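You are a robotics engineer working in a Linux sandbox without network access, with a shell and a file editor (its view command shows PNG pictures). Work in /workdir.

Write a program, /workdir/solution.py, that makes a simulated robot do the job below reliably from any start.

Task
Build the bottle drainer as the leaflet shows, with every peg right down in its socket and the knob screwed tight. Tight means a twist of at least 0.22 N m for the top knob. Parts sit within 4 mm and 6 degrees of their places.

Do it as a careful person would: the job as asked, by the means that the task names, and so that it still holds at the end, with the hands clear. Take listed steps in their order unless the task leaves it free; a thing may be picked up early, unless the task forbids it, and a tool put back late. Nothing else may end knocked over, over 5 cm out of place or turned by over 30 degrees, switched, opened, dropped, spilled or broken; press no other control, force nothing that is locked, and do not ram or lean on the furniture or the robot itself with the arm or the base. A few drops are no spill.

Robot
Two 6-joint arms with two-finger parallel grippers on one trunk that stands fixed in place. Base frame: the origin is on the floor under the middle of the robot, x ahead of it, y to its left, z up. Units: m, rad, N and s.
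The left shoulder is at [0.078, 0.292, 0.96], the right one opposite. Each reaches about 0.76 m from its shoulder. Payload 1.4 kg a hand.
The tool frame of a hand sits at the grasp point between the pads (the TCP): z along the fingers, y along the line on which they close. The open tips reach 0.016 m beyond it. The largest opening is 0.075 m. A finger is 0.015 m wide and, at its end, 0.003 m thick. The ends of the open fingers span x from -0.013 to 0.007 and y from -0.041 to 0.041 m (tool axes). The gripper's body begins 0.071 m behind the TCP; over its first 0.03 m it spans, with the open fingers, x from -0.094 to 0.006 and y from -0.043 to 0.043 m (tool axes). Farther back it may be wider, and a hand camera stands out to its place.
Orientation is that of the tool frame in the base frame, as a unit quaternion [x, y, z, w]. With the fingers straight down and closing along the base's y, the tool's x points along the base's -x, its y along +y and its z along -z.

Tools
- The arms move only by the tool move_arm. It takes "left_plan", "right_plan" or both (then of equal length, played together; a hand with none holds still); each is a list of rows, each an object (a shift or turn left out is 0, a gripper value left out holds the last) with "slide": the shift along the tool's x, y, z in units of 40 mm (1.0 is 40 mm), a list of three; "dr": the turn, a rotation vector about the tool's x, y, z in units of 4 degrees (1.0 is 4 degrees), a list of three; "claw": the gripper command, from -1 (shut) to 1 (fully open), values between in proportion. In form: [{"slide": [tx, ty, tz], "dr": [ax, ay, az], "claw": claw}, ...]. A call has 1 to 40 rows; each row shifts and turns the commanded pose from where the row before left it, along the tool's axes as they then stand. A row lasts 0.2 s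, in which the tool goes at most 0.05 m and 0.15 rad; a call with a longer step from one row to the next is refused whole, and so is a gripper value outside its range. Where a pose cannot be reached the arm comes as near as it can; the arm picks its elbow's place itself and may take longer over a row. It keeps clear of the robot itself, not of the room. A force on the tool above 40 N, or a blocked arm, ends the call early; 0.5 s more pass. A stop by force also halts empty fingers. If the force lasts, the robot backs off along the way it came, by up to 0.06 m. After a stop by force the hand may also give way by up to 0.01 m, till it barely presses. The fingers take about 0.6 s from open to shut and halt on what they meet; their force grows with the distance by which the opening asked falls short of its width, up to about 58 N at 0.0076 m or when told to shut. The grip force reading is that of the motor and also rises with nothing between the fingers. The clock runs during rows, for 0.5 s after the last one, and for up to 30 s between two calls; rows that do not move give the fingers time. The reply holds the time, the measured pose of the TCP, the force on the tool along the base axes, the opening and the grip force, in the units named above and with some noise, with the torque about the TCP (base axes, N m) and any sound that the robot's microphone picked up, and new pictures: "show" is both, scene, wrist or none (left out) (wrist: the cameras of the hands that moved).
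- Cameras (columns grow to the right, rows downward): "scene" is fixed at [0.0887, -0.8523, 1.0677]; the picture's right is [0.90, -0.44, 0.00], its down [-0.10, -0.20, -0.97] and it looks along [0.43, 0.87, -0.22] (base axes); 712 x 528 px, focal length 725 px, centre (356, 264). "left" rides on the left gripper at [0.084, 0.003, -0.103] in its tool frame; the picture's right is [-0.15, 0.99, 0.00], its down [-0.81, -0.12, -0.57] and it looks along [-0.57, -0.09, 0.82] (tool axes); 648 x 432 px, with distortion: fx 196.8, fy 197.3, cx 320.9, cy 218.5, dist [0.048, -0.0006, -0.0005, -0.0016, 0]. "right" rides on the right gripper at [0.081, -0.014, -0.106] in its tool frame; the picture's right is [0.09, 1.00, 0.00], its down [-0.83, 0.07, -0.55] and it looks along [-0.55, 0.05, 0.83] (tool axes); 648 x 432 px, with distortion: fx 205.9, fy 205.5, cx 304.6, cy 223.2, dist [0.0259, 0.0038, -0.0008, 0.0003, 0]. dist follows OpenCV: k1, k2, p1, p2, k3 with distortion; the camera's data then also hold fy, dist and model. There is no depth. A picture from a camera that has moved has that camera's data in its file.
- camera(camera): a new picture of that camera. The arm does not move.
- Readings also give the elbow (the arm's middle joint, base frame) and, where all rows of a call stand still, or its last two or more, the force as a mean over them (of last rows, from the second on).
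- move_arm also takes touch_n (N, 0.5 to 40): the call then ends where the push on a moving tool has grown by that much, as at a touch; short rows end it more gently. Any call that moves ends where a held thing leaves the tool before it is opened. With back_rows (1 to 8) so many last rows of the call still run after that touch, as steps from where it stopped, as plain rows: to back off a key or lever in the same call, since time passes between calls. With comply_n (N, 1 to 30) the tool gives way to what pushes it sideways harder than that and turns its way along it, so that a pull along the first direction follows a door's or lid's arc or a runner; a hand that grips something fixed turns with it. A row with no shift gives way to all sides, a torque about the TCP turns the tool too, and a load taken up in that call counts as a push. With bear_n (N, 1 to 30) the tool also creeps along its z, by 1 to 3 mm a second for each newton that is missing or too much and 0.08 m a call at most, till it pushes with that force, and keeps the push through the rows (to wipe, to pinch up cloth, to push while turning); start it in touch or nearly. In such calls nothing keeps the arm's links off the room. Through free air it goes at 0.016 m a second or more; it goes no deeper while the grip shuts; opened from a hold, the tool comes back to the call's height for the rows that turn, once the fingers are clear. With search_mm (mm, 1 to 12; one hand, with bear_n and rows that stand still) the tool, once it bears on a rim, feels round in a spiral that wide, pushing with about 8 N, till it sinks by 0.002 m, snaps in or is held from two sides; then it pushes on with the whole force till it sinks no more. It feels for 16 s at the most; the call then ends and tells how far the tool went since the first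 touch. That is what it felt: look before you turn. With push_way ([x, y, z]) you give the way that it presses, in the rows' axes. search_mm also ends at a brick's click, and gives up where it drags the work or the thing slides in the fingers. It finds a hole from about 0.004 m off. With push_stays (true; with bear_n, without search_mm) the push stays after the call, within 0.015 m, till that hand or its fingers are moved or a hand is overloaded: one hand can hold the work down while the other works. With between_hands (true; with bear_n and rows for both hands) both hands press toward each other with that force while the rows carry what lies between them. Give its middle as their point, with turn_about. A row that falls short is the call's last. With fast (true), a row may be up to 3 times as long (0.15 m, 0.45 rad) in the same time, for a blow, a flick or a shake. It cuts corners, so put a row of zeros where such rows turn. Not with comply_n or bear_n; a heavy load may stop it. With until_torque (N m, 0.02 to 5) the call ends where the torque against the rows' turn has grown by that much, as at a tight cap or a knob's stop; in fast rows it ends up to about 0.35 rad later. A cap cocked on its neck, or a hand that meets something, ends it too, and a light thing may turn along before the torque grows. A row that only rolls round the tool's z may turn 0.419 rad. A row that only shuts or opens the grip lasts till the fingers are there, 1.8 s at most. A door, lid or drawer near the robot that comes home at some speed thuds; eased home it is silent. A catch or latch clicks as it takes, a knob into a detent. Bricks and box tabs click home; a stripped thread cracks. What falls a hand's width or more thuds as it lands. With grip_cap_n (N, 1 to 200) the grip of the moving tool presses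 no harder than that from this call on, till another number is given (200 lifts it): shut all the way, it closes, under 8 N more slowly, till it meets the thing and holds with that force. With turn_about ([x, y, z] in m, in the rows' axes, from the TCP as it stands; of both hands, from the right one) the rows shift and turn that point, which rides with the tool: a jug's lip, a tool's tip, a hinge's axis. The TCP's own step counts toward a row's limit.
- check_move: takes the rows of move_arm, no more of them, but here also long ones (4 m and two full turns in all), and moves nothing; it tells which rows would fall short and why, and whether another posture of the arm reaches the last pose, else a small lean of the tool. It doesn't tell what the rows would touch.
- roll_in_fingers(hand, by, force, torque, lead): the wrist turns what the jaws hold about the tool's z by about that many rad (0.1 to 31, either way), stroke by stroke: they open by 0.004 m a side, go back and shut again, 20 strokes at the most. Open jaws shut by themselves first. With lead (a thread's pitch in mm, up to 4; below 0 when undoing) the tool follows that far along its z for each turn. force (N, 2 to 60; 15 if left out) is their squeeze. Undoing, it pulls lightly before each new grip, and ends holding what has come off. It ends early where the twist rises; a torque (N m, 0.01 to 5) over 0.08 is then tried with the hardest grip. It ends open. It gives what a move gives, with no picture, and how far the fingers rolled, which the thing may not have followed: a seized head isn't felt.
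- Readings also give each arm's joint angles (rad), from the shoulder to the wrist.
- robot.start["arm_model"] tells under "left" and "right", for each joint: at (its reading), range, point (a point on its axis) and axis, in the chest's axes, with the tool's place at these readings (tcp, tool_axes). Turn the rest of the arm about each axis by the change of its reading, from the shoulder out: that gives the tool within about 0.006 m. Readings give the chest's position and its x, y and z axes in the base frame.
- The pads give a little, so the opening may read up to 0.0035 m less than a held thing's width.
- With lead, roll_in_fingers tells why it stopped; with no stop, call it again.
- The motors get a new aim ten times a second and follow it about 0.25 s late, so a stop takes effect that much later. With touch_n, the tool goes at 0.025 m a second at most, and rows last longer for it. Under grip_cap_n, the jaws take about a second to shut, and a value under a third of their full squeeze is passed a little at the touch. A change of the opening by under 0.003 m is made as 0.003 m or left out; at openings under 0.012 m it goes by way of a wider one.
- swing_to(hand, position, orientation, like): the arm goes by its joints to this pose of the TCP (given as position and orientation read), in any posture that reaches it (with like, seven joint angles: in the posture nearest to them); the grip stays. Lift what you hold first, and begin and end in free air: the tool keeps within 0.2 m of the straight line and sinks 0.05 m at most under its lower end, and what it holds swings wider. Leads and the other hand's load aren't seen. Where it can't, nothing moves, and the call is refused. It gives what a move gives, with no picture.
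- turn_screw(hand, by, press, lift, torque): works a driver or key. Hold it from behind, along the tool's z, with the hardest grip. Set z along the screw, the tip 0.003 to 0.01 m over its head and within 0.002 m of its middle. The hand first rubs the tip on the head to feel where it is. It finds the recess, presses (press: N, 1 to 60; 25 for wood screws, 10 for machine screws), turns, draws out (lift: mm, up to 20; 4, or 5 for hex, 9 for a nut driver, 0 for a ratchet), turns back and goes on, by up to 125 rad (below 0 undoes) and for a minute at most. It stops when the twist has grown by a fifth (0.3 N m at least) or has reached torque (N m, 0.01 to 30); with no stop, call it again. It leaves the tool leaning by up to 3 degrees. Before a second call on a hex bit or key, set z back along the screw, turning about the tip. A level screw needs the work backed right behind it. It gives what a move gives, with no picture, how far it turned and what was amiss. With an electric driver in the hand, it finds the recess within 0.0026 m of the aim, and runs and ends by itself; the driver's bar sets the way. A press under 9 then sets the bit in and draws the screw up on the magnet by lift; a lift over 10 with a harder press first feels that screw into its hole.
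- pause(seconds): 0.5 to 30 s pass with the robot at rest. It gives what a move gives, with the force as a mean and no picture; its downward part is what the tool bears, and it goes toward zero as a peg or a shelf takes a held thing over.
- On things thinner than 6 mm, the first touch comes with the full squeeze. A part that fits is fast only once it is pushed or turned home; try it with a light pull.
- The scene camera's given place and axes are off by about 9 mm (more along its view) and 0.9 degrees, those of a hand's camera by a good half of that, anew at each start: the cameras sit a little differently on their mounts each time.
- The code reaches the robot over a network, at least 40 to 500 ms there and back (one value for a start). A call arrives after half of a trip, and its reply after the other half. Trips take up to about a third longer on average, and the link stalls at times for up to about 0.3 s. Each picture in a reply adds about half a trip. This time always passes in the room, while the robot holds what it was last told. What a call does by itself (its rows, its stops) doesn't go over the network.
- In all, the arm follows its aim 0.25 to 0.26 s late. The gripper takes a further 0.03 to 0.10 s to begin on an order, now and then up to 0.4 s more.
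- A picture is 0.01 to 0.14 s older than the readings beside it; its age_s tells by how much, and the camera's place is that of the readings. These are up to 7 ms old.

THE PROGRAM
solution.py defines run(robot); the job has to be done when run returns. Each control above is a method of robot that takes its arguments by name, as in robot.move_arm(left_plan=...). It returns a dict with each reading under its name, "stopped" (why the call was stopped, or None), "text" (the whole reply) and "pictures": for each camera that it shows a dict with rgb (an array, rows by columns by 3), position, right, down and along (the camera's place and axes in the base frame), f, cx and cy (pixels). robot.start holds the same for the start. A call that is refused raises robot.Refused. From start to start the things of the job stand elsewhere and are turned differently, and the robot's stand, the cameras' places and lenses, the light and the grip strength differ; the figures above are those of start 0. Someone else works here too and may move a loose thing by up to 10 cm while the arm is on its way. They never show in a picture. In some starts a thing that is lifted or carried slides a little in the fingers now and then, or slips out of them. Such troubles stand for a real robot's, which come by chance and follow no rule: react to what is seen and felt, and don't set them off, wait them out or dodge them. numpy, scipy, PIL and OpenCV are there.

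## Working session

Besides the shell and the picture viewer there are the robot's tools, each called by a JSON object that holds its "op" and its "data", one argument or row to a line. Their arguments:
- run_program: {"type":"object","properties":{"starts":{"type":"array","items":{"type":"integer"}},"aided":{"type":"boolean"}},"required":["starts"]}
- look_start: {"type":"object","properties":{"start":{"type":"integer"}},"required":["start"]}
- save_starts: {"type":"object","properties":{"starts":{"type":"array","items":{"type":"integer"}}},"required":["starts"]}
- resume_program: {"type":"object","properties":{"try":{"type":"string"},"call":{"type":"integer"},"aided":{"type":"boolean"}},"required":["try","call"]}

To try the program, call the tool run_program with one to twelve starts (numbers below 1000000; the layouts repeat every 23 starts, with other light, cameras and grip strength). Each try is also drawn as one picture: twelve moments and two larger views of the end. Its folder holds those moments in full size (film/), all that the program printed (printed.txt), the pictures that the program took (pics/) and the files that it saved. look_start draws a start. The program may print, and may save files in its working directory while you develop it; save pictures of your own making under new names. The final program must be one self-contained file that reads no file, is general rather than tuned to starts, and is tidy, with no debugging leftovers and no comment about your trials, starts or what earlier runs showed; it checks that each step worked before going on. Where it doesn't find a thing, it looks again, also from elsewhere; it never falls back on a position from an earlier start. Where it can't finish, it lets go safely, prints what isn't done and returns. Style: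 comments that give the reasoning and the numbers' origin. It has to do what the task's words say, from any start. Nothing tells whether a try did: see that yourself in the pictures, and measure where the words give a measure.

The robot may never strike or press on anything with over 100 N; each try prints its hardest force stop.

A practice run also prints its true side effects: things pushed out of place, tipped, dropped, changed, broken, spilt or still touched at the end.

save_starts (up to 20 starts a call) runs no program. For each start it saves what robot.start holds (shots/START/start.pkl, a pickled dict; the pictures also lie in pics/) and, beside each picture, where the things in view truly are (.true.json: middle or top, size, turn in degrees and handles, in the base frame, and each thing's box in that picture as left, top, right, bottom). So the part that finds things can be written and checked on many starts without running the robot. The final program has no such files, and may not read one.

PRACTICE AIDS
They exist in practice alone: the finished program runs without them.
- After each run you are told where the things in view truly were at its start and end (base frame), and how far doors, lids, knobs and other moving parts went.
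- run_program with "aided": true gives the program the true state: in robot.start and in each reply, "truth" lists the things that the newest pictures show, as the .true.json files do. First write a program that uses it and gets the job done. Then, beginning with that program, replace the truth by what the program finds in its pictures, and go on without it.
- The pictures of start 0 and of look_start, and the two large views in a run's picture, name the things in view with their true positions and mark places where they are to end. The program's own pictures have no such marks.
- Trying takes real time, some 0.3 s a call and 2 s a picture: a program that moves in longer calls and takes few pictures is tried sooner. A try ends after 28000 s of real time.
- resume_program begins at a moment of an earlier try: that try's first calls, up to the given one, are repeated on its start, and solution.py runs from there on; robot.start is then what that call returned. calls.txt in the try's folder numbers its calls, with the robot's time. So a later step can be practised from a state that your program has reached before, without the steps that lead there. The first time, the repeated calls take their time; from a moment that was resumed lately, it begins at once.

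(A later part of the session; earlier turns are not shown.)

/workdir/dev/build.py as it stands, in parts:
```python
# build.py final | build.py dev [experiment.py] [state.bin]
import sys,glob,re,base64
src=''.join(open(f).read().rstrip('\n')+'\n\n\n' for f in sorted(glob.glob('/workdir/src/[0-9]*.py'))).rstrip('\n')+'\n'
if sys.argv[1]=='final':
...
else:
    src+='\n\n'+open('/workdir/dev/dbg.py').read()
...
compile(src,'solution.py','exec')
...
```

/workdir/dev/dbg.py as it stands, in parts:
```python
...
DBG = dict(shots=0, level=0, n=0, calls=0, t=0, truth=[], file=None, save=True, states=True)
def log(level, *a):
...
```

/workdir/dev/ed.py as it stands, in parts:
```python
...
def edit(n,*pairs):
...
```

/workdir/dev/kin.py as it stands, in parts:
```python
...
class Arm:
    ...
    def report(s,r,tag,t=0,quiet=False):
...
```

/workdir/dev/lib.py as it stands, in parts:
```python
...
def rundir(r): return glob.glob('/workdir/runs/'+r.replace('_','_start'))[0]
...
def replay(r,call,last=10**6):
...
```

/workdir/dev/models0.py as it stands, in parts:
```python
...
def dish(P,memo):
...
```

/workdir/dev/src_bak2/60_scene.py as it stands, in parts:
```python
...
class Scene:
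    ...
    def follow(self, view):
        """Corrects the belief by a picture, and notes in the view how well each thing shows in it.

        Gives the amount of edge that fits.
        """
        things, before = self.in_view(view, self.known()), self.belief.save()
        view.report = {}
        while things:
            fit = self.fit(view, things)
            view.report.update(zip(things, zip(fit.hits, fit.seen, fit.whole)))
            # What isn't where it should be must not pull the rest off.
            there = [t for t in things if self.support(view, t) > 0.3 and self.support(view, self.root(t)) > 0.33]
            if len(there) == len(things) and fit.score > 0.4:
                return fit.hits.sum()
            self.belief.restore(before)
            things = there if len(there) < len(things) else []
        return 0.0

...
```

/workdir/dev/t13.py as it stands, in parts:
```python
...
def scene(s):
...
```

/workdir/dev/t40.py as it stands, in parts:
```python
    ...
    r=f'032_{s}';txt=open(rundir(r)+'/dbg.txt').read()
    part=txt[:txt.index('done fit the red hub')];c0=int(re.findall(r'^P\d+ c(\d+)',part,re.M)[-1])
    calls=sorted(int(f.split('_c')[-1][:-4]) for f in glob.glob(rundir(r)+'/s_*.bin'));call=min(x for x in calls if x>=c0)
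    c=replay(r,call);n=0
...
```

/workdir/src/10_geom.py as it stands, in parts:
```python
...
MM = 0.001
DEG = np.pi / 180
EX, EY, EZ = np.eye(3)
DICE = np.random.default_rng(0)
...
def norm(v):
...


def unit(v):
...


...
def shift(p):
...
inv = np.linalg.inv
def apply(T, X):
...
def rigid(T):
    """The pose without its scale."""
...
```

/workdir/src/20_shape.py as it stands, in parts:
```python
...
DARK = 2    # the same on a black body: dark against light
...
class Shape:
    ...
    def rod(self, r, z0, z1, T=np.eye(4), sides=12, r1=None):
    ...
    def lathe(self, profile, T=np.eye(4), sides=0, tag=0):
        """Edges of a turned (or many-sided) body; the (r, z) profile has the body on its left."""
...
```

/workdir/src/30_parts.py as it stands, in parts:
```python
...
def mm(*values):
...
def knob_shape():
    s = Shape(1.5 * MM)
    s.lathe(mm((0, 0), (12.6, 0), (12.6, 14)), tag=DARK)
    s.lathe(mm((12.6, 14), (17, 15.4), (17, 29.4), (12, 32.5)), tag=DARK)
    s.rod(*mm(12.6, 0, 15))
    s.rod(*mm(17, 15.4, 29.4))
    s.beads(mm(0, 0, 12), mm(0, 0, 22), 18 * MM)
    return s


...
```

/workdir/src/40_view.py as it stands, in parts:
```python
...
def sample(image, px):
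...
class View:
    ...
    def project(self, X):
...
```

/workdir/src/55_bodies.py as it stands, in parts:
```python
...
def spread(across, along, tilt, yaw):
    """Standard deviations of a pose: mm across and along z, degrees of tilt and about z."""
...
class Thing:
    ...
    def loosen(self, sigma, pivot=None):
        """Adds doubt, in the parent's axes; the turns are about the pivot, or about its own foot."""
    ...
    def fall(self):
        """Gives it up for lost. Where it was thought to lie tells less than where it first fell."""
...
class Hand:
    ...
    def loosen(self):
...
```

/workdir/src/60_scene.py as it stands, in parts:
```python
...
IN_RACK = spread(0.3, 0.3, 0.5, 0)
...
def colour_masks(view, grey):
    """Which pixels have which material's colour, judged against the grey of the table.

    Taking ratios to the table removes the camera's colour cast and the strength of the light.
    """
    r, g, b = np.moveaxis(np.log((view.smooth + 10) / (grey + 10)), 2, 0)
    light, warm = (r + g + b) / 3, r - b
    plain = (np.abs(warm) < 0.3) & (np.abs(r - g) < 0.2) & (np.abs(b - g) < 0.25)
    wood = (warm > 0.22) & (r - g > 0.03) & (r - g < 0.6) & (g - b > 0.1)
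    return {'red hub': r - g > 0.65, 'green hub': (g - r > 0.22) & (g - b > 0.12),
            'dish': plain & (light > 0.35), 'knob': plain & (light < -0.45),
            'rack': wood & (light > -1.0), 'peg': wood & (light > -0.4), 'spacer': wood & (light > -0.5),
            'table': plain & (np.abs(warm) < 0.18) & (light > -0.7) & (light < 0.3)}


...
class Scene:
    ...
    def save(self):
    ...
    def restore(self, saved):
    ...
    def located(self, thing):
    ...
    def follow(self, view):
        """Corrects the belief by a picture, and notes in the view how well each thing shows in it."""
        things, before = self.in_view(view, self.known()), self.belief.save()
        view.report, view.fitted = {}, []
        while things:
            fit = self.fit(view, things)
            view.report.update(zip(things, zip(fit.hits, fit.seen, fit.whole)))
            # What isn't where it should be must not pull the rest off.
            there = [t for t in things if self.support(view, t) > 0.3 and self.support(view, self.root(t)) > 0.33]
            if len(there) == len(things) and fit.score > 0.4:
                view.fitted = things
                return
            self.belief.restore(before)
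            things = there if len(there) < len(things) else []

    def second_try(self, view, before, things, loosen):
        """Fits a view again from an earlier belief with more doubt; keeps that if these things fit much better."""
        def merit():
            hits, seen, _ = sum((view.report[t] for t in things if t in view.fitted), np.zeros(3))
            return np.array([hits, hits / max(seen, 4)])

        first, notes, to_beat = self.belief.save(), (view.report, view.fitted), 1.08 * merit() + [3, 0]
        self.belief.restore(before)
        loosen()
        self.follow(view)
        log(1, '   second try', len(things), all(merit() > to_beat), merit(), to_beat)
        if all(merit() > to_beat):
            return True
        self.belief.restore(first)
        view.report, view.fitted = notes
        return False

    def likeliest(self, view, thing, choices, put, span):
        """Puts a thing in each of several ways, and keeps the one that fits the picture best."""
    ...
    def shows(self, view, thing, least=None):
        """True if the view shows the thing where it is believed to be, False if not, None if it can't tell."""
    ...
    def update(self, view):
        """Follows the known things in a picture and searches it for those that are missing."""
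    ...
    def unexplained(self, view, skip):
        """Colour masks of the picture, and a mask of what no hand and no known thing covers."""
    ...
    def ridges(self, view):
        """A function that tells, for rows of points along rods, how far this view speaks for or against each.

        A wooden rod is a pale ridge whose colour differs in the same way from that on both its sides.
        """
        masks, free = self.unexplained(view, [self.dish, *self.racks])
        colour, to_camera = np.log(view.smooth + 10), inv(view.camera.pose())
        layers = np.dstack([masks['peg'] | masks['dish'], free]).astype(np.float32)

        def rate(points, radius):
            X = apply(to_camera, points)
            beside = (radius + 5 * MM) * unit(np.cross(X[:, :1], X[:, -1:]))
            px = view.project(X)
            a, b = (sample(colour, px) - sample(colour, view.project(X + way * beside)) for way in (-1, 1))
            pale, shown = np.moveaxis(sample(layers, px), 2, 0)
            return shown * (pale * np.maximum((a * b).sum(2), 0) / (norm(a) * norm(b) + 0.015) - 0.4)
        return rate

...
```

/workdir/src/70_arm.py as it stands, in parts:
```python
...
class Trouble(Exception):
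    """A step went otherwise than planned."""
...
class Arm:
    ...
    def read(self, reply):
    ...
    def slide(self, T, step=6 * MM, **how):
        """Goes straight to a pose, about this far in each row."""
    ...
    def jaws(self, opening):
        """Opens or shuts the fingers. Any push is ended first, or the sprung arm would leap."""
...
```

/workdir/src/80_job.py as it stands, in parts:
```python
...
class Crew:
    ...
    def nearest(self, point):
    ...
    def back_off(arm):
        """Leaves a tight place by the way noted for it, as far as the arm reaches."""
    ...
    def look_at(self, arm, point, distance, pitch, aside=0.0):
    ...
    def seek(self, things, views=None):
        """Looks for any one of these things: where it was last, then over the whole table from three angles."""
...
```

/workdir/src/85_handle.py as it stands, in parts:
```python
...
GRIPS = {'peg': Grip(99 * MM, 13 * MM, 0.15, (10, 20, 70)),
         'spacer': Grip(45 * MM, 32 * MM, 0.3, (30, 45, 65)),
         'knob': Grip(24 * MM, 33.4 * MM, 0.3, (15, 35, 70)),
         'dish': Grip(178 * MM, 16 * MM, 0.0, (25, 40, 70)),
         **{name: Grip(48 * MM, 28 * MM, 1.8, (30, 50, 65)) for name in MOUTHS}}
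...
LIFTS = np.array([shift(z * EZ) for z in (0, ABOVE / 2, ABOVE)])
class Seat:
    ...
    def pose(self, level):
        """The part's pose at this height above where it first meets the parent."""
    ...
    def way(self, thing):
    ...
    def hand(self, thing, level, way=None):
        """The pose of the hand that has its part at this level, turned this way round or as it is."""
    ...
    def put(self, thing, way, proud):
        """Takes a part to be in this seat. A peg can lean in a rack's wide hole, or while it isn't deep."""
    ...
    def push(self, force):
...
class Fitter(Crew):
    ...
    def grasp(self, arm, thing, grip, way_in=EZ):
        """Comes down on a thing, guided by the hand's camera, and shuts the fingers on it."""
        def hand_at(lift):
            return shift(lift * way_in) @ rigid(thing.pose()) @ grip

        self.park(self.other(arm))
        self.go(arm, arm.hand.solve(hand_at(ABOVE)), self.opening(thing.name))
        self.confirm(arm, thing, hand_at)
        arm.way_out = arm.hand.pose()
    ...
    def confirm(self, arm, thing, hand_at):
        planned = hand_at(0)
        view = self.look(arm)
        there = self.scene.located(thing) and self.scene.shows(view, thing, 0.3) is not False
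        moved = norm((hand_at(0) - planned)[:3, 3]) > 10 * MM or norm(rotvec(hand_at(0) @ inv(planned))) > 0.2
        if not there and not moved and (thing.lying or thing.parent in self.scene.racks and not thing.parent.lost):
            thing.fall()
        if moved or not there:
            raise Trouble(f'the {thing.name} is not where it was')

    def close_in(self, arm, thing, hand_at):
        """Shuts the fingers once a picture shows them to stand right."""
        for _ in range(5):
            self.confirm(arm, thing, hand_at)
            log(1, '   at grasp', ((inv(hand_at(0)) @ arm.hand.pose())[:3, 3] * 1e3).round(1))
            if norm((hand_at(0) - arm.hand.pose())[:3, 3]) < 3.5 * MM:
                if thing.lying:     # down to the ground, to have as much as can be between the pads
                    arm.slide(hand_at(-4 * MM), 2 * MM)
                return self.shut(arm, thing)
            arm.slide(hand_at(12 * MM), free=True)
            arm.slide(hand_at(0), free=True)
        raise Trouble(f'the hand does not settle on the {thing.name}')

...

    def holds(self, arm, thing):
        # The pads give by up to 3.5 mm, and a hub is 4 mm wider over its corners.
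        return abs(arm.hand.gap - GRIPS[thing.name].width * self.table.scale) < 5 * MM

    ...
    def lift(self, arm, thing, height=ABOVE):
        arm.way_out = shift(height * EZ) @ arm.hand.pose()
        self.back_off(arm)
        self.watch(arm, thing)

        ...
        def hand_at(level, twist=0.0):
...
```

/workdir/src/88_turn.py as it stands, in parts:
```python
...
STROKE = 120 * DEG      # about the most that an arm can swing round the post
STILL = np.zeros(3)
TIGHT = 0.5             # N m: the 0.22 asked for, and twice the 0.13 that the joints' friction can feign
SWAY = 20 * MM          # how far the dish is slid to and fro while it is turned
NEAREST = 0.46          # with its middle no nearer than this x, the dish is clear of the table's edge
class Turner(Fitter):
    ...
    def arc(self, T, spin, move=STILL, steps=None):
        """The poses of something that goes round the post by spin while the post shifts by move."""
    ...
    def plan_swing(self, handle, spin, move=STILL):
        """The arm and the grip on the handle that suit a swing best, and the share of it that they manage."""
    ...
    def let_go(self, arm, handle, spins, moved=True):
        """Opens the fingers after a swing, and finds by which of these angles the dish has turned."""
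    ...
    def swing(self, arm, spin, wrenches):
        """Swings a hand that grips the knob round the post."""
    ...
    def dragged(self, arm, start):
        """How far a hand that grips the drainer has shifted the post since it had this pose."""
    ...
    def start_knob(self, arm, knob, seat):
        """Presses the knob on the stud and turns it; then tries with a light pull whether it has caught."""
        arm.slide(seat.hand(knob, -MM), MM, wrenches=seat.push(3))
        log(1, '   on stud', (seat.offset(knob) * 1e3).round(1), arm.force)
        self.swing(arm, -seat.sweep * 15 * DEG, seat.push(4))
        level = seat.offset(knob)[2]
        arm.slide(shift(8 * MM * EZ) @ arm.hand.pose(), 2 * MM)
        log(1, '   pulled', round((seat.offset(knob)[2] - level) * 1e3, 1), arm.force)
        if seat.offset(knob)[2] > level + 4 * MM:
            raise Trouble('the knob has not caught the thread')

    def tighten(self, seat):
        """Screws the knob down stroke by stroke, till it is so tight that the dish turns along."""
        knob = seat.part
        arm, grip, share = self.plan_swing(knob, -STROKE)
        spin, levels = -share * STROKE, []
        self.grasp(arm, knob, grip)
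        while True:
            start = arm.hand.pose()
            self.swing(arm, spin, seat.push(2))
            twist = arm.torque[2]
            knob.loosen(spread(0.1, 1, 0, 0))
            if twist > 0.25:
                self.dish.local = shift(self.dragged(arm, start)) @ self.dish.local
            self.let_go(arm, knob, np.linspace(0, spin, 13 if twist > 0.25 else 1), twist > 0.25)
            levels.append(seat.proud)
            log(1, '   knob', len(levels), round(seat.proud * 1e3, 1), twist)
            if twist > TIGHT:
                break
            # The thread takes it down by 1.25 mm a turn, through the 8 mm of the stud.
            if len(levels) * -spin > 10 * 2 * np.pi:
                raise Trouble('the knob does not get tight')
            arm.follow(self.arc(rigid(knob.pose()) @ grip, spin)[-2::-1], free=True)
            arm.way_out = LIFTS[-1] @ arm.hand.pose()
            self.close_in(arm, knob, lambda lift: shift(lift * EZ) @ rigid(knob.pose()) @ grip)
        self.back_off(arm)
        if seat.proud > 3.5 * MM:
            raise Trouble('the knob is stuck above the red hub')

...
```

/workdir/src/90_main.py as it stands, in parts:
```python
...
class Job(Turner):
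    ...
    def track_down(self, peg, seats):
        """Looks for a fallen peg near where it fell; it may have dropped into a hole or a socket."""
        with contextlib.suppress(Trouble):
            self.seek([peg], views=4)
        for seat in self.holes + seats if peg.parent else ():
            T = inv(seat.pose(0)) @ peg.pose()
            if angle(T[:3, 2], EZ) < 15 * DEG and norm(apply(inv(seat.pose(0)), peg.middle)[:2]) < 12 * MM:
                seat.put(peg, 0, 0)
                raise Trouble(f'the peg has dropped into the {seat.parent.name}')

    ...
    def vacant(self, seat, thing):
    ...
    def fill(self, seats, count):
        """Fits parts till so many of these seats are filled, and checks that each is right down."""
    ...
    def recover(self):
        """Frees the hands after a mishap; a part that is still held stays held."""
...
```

```bash
cd /workdir/dev; rm -rf src_bak8; cp -r ../src src_bak8; cat ed.py; cat > e40.py <<'E'
from ed import edit
edit('30', '''    s.lathe(mm((0, 0), (12.6, 0), (12.6, 14)), tag=DARK)
    s.lathe(mm((12.6, 14), (17, 15.4), (17, 29.4), (12, 32.5)), tag=DARK)
    s.rod(*mm(12.6, 0, 15))
    s.rod(*mm(17, 15.4, 29.4))
''', '''    s.lathe(mm((0, 0), (12.6, 0), (12.6, 11.9)), tag=DARK)
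    s.lathe(mm((12.6, 11.9), (17.5, 15.8), (17.5, 29.6), (12.3, 33.5), (0, 33.5)), tag=DARK)
    s.rod(*mm(12.6, 0, 13))
    s.rod(*mm(12.6, 11.9, 15.8), r1=17.5 * MM)
    s.rod(*mm(17.5, 15.8, 29.6))
''')
edit('85', "33.4 * MM", "35 * MM",
'''        there = self.scene.located(thing) and self.scene.shows(view, thing, 0.3) is not False
''', '''        there = self.scene.located(thing) and self.scene.shows(view, thing, 0.45 if thing.lying else 0.3) is not False
''',
('''        for _ in range(5):
            self.confirm''', '''    def holds('''), '''        for tries_left in range(4, -1, -1):
            self.confirm(arm, thing, hand_at)
            log(1, '   at grasp', ((inv(hand_at(0)) @ arm.hand.pose())[:3, 3] * 1e3).round(1))
            off = norm((hand_at(0) - arm.hand.pose())[:3, 3])
            # Friction leaves the hand some millimetres off; by far more only if something is in its way.
            if not (tries_left and 3.5 * MM < off < 20 * MM):
                break
            arm.slide(hand_at(12 * MM), free=True)
            arm.slide(hand_at(0), free=True)
        if off <= 3.5 * MM:
            if thing.lying:     # down to the ground, to have as much as can be between the pads
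                arm.slide(hand_at(-4 * MM), 2 * MM)
            arm.jaws(0)
            log(1, '   shut', arm.hand.gap, round(GRIPS[thing.name].width * self.table.scale, 4))
        if not self.holds(arm, thing):
            if thing.lying:
                thing.fall()
            raise Trouble(f'the fingers did not get hold of the {thing.name}')

    def holds(''')
edit('88',
'''TIGHT = 0.5             # N m: the 0.22 asked for, and twice the 0.13 that the joints' friction can feign
''', '''TIGHT = 0.22            # N m, as the task asks
FEIGNED = 0.13          # N m: the most that the joints' friction adds to the reading of the twist
''',
'''        arm.slide(shift(8 * MM * EZ) @ arm.hand.pose(), 2 * MM)
''', '''        arm.slide(shift(8 * MM * EZ) @ arm.hand.pose(), 2 * MM, wrenches=seat.push(-4))     # well above the friction
''',
('''        spin, levels = -share''', '''        self.back_off(arm)
        if seat.proud'''), '''        spin, twists = -share * STROKE, [0]
        self.grasp(arm, knob, grip)
        grip = pose(rigid(knob.pose())[:3, :3]) @ grip      # each stroke begins on the same side, however the dish turns
        while True:
            start = arm.hand.pose()
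            self.swing(arm, spin, seat.push(2))
            twists.append(arm.torque[2])
            firm = twists[-1] > 2 * FEIGNED
            knob.loosen(spread(0.1, 1, 0, 0))
            if firm:
                self.dish.local = shift(self.dragged(arm, start)) @ self.dish.local
            self.let_go(arm, knob, np.linspace(0, spin, 13 if firm else 1), firm)
            log(1, '   knob', len(twists) - 1, round(seat.proud * 1e3, 1), twists[-1])
            # One reading counts if it is far above the mark; else it takes two in a row.
            if max(twists[-1] - FEIGNED, min(twists[-2:])) > TIGHT + FEIGNED:
                break
            # The thread takes it down by 1.25 mm a turn, through the 8 mm of the stud.
            if len(twists) * -spin > 10 * 2 * np.pi:
                raise Trouble('the knob does not get tight')
            arm.follow(self.arc(hand_at(0), spin)[-2::-1], free=True)
            arm.way_out = LIFTS[-1] @ arm.hand.pose()
            self.close_in(arm, knob, hand_at)
        self.back_off(arm)
        if seat.proud''',
'''        knob = seat.part
        arm, grip, share = self.plan_swing(knob, -STROKE)
''', '''        def hand_at(lift):
            return shift(knob.pose()[:3, 3] + lift * EZ) @ grip

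        knob = seat.part
        arm, grip, share = self.plan_swing(knob, -STROKE)
''')
edit('60',
'''                view.fitted = things
                return
            self.belief.restore(before)
            things = there if len(there) < len(things) else []
''', '''                break
            self.belief.restore(before)
            things = there if len(there) < len(things) else []
        view.fitted, after, left_out = things, self.belief.save(), [t for t in view.report if t not in things]
        if things and left_out:     # they were judged by a fit that went wrong, so they are judged again
            fit = self.fit(view, left_out, 0)
            view.report.update(zip(left_out, zip(fit.hits, fit.seen, fit.whole)))
            self.belief.restore(after)
''',
'''        view.report, view.fitted = {}, []
        while things:''', '''        view.report = {}
        while things:''',
'''        log(1, '   second try', len(things), all(merit() > to_beat), merit(), to_beat)
        if all(merit() > to_beat):
            return True
        self.belief.restore(first)
        view.report, view.fitted = notes
        return False
''', '''        better = all(merit() > to_beat) or merit()[0] > 1.5 * to_beat[0] + 50
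        log(1, '   second try', len(things), better, merit(), to_beat)
        if not better:
            self.belief.restore(first)
            view.report, view.fitted = notes
''',
('''        A wooden rod is a pale ridge''', '''        return rate'''), '''        A wooden rod is a pale ridge whose colour differs in the same way from that on both its sides,
        and it is lighter than all but what is white.
        """
        masks, free = self.unexplained(view, [self.dish, *self.racks])
        colour, to_camera = np.log(view.smooth + 10), inv(view.camera.pose())
        layers = np.dstack([masks['peg'] | masks['dish'], free]).astype(np.float32)
        white = masks['white'].astype(np.float32)

        def rate(points, radius):
            X = apply(to_camera, points)
            beside = (radius + 5 * MM) * unit(np.cross(X[:, :1], X[:, -1:]))
            px, *sides = (view.project(X + way * beside) for way in (0, -1, 1))
            a, b = (sample(colour, px) - sample(colour, side) for side in sides)
            pale, shown = np.moveaxis(sample(layers, px), 2, 0)
            for step, side in zip((a, b), sides):
                pale = pale * np.maximum(step[..., 0] > 0, sample(white, side))
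            return shown * (pale * np.maximum((a * b).sum(2), 0) / (norm(a) * norm(b) + 0.015) - 0.4)
        return rate''',
"""'dish': plain & (light > 0.35), 'knob'""", """'white': (light > 0.2) & (r - g < 0.15), 'dish': plain & (light > 0.35), 'knob'""")
edit('90',
'''        with contextlib.suppress(Trouble):
            self.seek([peg], views=4)
''', '''        place = peg.fell_at
        near = [s for s in self.holes + seats if norm((s.pose(0)[:3, 3] - place)[:2]) < 0.08 and self.vacant(s, peg)]
        with contextlib.suppress(NoWay):
            if near:        # from a new side each time, since a peg behind a hole may seem to stand in it
                view = self.look_at(self.nearest(place)[0], place, 0.25, 30 * DEG, DICE.uniform(-40, 40) * DEG)
                fit = self.scene.likeliest(view, peg, near, lambda seat: peg.put(seat.parent, seat.local, IN_RACK), 6)
                log(1, '   in a hole?', round(fit.score, 2), round(fit.seen.sum()))
                if fit.score < 0.65 or fit.seen.sum() < 20:
                    peg.parent = None
        with contextlib.suppress(Trouble):
            self.seek([peg], views=4)
''')
E
python e40.py; sed -n '/def tighten/,/def shove/p' ../src/88_turn.py | tail -12; sed -n '/def close_in/,/def take/p' ../src/85_handle.py | tail -14; sed -n '/def ridges/,/def find_fallen/p' ../src/60_scene.py | tail -6; grep -l "ridges\|find_fallen" t*.py; grep -n "fallen" ../runs/031*/dbg.txt | grep -v fit | cut -c1-110
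```

```text
import glob
def edit(n,*pairs):
    p=glob.glob(f'/workdir/src/{n}*.py')[0] if n[0].isdigit() else '/workdir/dev/'+n;s=open(p).read()
    for a,b in zip(pairs[::2],pairs[1::2]):
        if isinstance(a,tuple):
            i=s.index(a[0]);j=s.index(a[1],i+1) if a[1] else len(s);s=s[:i]+b+s[j:]
        else:
            assert s.count(a)==1,(s.count(a),a);s=s.replace(a,b)
    open(p,'w').write(s)
            # The thread takes it down by 1.25 mm a turn, through the 8 mm of the stud.
            if len(twists) * -spin > 10 * 2 * np.pi:
                raise Trouble('the knob does not get tight')
            arm.follow(self.arc(hand_at(0), spin)[-2::-1], free=True)
            arm.way_out = LIFTS[-1] @ arm.hand.pose()
            self.close_in(arm, knob, hand_at)
        self.back_off(arm)
        if seat.proud        self.back_off(arm)
        if seat.proud > 3.5 * MM:
            raise Trouble('the knob is stuck above the red hub')

    def shove(self, handle, spin, move):
            if thing.lying:     # down to the ground, to have as much as can be between the pads
                arm.slide(hand_at(-4 * MM), 2 * MM)
            arm.jaws(0)
            log(1, '   shut', arm.hand.gap, round(GRIPS[thing.name].width * self.table.scale, 4))
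        if not self.holds(arm, thing):
            if thing.lying:
                thing.fall()
            raise Trouble(f'the fingers did not get hold of the {thing.name}')

    def holds(    def holds(self, arm, thing):
        # The pads give by up to 3.5 mm, and a hub is 4 mm wider over its corners.
        return abs(arm.hand.gap - GRIPS[thing.name].width * self.table.scale) < 5 * MM

    def take(self, arm, thing, grip, way_in=EZ):
            for step, side in zip((a, b), sides):
                pale = pale * np.maximum(step[..., 0] > 0, sample(white, side))
            return shown * (pale * np.maximum((a * b).sum(2), 0) / (norm(a) * norm(b) + 0.015) - 0.4)
        return rate        return rate

    def find_fallen(self, view, thing, ratings, around):
t35.py
../runs/031_start47/dbg.txt:1455:   fallen 3 2.74 [ 0.49  -0.355  0.809] [-0.003 -0.073 -0.997]
../runs/031_start48/dbg.txt:1136:   fallen 3 2.16 [0.526 0.107 0.762] [-0.186  0.894  0.407]
../runs/031_start48/dbg.txt:1172:   fallen 3 2.1 [0.544 0.106 0.78 ] [ 0.103 -0.81  -0.578]
../runs/031_start48/dbg.txt:1176:   fallen 4 2.17 [0.574 0.109 0.759] [-0.828 -0.519  0.214]
../runs/031_start48/dbg.txt:2268:   fallen 3 2.35 [0.855 0.089 0.795] [-0.939  0.11   0.324]
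../runs/031_start49/dbg.txt:1207:   fallen 3 2.64 [0.483 0.077 0.736] [-0.94   0.334  0.069]
../runs/031_start50/dbg.txt:1958:   fallen 3 2.97 [ 0.653 -0.296  0.732] [0.933 0.345 0.105]
../runs/031_start51/dbg.txt:1899:   fallen 3 2.48 [0.395 0.174 0.808] [ 0.03  0.   -1.  ]
../runs/031_start52/dbg.txt:1602:   fallen 3 1.66 [0.583 0.001 0.767] [-0.183 -0.948  0.26 ]
../runs/031_start52/dbg.txt:1605:   fallen 4 2.01 [0.604 0.032 0.736] [-0.135 -0.984  0.114]
../runs/031_start52/dbg.txt:1658:   fallen 3 1.56 [0.602 0.014 0.738] [ 0.167  0.98  -0.111]
../runs/031_start52/dbg.txt:1661:   fallen 4 2.03 [0.603 0.033 0.737] [-0.117 -0.989  0.093]
../runs/031_start52/dbg.txt:1713:   fallen 3 1.6 [0.603 0.016 0.741] [ 0.137  0.987 -0.078]
../runs/031_start52/dbg.txt:1716:   fallen 4 2.17 [0.607 0.034 0.738] [-0.135 -0.983  0.126]
../runs/031_start52/dbg.txt:1769:   fallen 3 1.51 [0.588 0.02  0.755] [0.005 1.    0.021]
../runs/031_start52/dbg.txt:1772:   fallen 4 2.08 [ 0.579 -0.023  0.762] [ 0.388  0.905 -0.176]
../runs/031_start52/dbg.txt:1780:   fallen 3 1.65 [ 0.513 -0.054  0.804] [ 0.678  0.68  -0.28 ]
../runs/031_start52/dbg.txt:1783:   fallen 4 2.03 [0.605 0.004 0.738] [ 0.356  0.93  -0.09 ]
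../runs/031_start52/dbg.txt:1788:   fallen 5 1.29 [0.551 0.431 0.876] [-0.761 -0.269  0.59 ]
../runs/031_start52/dbg.txt:1791:   fallen 5 2.1 [0.786 0.287 0.745] [-0.534 -0.82   0.207]
../runs/031_start52/dbg.txt:1795:   fallen 5 2.17 [0.736 0.13  0.762] [-0.744  0.363  0.56 ]
../runs/031_start52/dbg.txt:1799:   fallen 5 2.63 [0.76  0.261 0.753] [-0.858  0.37   0.356]
../runs/031_start52/dbg.txt:1803:   fallen 5 2.98 [0.774 0.251 0.75 ] [ 0.871 -0.419 -0.255]
../runs/031_start52/dbg.txt:1808:   fallen 5 0.98 [ 0.27  -0.551  0.847] [-0.074 -0.728 -0.682]
../runs/031_start52/dbg.txt:1811:   fallen 5 1.96 [ 0.689 -0.322  0.91 ] [-0.361  0.414 -0.836]
../runs/031_start52/dbg.txt:1815:   fallen 5 2.13 [ 0.563 -0.006  0.77 ] [ 0.68   0.656 -0.327]
../runs/031_start53/dbg.txt:1312:   fallen 3 2.87 [0.462 0.058 0.735] [-0.715  0.698  0.021]
```

```bash
cd /workdir/dev; python - <<'E'
from ed import edit
edit('88','''        self.back_off(arm)
        if seat.proud        self.back_off(arm)''','''        self.back_off(arm)''')
edit('85','    def holds(    def holds(','    def holds(')
edit('60','        return rate        return rate','        return rate')
E
python build.py dev; cat t35.py
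```

```text
2623 lines
exec(open('lib.py').read())
DBG['level']=1
r=sys.argv[1];T=[x['truth'] for n,x in records(r,'calls') if x.get('truth')][-1]
print([(t['centre'],t.get('tilt')) for t in T if t.get('tilt',0)>40])
for grp in sys.argv[2:]:
    R=[];print('--',grp);grp,xy=grp.split(':');xy=np.array(eval(xy))
    for n in map(int,grp.split(',')):
        c=state(r,'v%d_'%n);S=c.scene;arm=[a for a in c.arms if a.name==records(r,'views')[n-1]['arm']][0]
        v=View(picture(r,n),arm.camera);R.append(S.ridges(v));t=[p for p in S.pegs if not p.parent][0]
        t0=time.time()
        if len(R)>1: S.find_fallen(v,t,R,xy);print(round(time.time()-t0))
```

```bash
cd /workdir/dev; cat > t43.py <<'E'
exec(open('lib.py').read())
import re
_log=log
def log(l,*a):
    if a and 'fallen' in str(a[0]) or 'hole' in str(a[0]): print(*a)
for r in sys.argv[1:]:
    txt=open(rundir(r)+'/dbg.txt').read();i=txt.index('   fallen 3');c0=int(re.findall(r'^P\d+ c(\d+)',txt[:i],re.M)[-3])
    calls=sorted(int(f.split('_c')[-1][:-4]) for f in glob.glob(rundir(r)+'/s_*.bin'));call=max(x for x in calls if x<c0)
    print('==',r,call,txt[i:].split('\n')[:2]);c=replay(r,call)
    def trace(crew,arm,view,T0):
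        place=t.fell_at;sv=c.scene.save();seats=[s for s in c.sockets[c.scene.green] if not s.part]
        near = [s for s in c.holes + seats if norm((s.pose(0)[:3, 3] - place)[:2]) < 0.08 and c.vacant(s, t)]
        if near and t.name=='peg':
            fit=c.scene.likeliest(view,t,near,lambda seat: t.put(seat.parent, seat.local, IN_RACK), 6);print('  hole',len(near),round(fit.score,2),fit.seen.round());c.scene.restore(sv)
    try:
        c.recover();t=[t for t in c.scene.things if not t.parent][0];c.seek([t],views=4)
    except (End,Trouble) as e: print(repr(e))
E
OMP_NUM_THREADS=1 timeout 550 python t43.py 032_68 031_47 031_48 031_49 031_50 031_51 031_52 031_53 2>&1 | cut -c1-200
```

```text
== 032_68 701 ['   fallen 3 2.49 [ 0.449 -0.295  0.75 ] [0.296 0.955 0.01 ]', '   fallen fit 0.66 62 [ 0.45  -0.298  0.75 ] [ 0.269  0.929 -0.033]']
  hole 6 0.9 [38.]
  hole 6 0.97 [39.]
  hole 6 0.54 [38.]
   fallen 3 2.53 [ 0.45  -0.293  0.748] [-0.306 -0.952  0.003]
   fallen fit 0.44 65 [ 0.446 -0.291  0.745] [-0.32  -0.913 -0.018]
  hole 6 0.28 [27.]
   fallen 4 2.32 [ 0.448 -0.311  0.753] [ 0.308  0.947 -0.097]
   fallen fit 0.5 84 [ 0.445 -0.309  0.75 ] [-0.35  -0.897  0.086]
Trouble("the peg can't be found")
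== 031_47 93 ['   fallen 3 2.74 [ 0.49  -0.355  0.809] [-0.003 -0.073 -0.997]', '   fallen fit 0.74 47 [ 0.492 -0.357  0.81 ] [-0.045  0.072  1.026]']
  hole 2 0.29 [41.]
  hole 2 0.45 [42.]
  hole 2 0.57 [37.]
   fallen 3 2.74 [ 0.49  -0.355  0.809] [0.002 0.071 0.997]
   fallen fit 0.73 48 [ 0.492 -0.357  0.81 ] [-0.027  0.05   1.028]
== 031_48 184 ['   fallen 3 2.16 [0.526 0.107 0.762] [-0.186  0.894  0.407]', '   fallen fit 0.79 43 [0.529 0.109 0.759] [-0.151  0.971  0.446]']
   fallen 3 2.12 [0.527 0.107 0.759] [-0.175  0.919  0.353]
   fallen fit 0.8 43 [0.529 0.107 0.757] [-0.15   0.974  0.441]
== 031_49 101 ['   fallen 3 2.64 [0.483 0.077 0.736] [-0.94   0.334  0.069]', '   fallen fit 0.94 47 [0.485 0.075 0.736] [-0.932  0.326  0.072]']
  hole 2 0.13 [17.]
  hole 2 0.0 [0]
  hole 2 0.16 [39.]
   fallen 3 2.64 [0.484 0.078 0.735] [ 0.934 -0.352 -0.056]
   fallen fit 0.94 47 [0.486 0.076 0.736] [-0.931  0.329  0.066]
== 031_50 291 ['   fallen 3 2.97 [ 0.653 -0.296  0.732] [0.933 0.345 0.105]', '   fallen fit 0.68 49 [ 0.647 -0.298  0.731] [0.857 0.429 0.023]']
   fallen 3 2.96 [ 0.649 -0.297  0.737] [0.798 0.594 0.102]
   fallen fit 0.68 41 [ 0.646 -0.298  0.733] [0.791 0.528 0.118]
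== 031_51 616 ['   fallen 3 2.48 [0.395 0.174 0.808] [ 0.03  0.   -1.  ]', '   fallen fit 0.65 77 [0.396 0.174 0.808] [0.002 0.021 1.023]']
  hole 4 0.7 [45.]
  hole 4 0.65 [41.]
  hole 4 0.37 [64.]
   fallen 3 2.38 [0.394 0.175 0.805] [-0.048  0.071 -0.996]
   fallen fit 0.65 85 [0.395 0.176 0.806] [ 0.052 -0.101  1.017]
== 031_52 564 ['   fallen 3 1.66 [0.583 0.001 0.767] [-0.183 -0.948  0.26 ]', 'LAG 1 0.237 0.703 1.154 1.018 1.581 0.077 -1.0 1.0 -1.0 1.0 -1.0 -1.0 1.6 22.0 -28.4 21.3 -7.3 -5.7 0.0148 1.9 16.5 -16.2
   fallen 3 1.64 [0.583 0.    0.767] [ 0.185  0.951 -0.248]
   fallen 4 2.08 [0.582 0.002 0.766] [ 0.187  0.954 -0.234]
   fallen fit 0.39 33 [0.584 0.001 0.767] [-0.303 -0.944  0.16 ]
Trouble("the peg can't be found")
== 031_53 334 ['   fallen 3 2.87 [0.462 0.058 0.735] [-0.715  0.698  0.021]', '   fallen fit 0.74 82 [0.462 0.061 0.731] [-0.908  0.489 -0.034]']
   fallen 3 2.87 [0.462 0.058 0.735] [-0.717  0.697  0.013]
   fallen fit 0.74 82 [0.462 0.061 0.731] [-0.908  0.488 -0.036]
```

```bash
cd /workdir/dev; python - <<'E'
from ed import edit
old=open('src_bak8/60_scene.py').read()
a=old.index('        A wooden rod is a pale ridge');b=old.index('        return rate')
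edit('60',('        A wooden rod is a pale ridge','        return rate'),old[a:b],"'white': (light > 0.2) & (r - g < 0.15), ","")
E
python build.py dev; cat > t44.py <<'E'
exec(open('lib.py').read())
c=replay('032_68',671);DBG['level']=1
try: c.fill(c.sockets[c.scene.red],5)
except (End,Trouble) as e: print(repr(e))
E
OMP_NUM_THREADS=1 python t44.py | tail -8 | cut -c1-200
```

```text
2619 lines
Traceback (most recent call last):
  File "/workdir/dev/t44.py", line 2, in <module>
    c=replay('032_68',671);DBG['level']=1
  File "<string>", line 58, in replay
  File "<string>", line 30, in state
IndexError: list index out of range
```

```bash
cd /workdir/dev; ls ../runs/032_start68/s_6*; n=$(ls ../runs/032_start68/s_6* | tail -1 | sed 's/.*_c//; s/.bin//'); sed -i "s/671/$n/" t44.py; OMP_NUM_THREADS=1 python t44.py | tail -6 | cut -c1-200
```

```text
../runs/032_start68/s_613_c613.bin
../runs/032_start68/s_642_c642.bin
../runs/032_start68/s_669_c669.bin
P183 c699 t0 right confirm<grasp<take [-0.2 -0.6 -0.4] dis 0.72/574 gre 0.68/303 red 0.74/122 spa 0.86/22 rac 0.91/199 peg 0.84/55 peg 0.82/45 peg 0.73/41 peg 0.88/40 z 0.7175 s 0.967
   second try 19 True [509.974   0.777] [232.719   0.9  ]
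P184 c701 t0 right confirm<close_in<grasp [-1.  -0.2  0.1] dis 0.71/438 gre 0.67/248 red 0.81/59 spa 0.92/14 rac 0.91/217 peg 0.87/41 peg 0.73/50 peg 0.85/18 peg 0.70/36 z 0.7175 s 0.967
   at grasp [-0.8  0.4 -0.4]
   shut 0.027 0.0126
Trouble('the fingers did not get hold of the peg')
```

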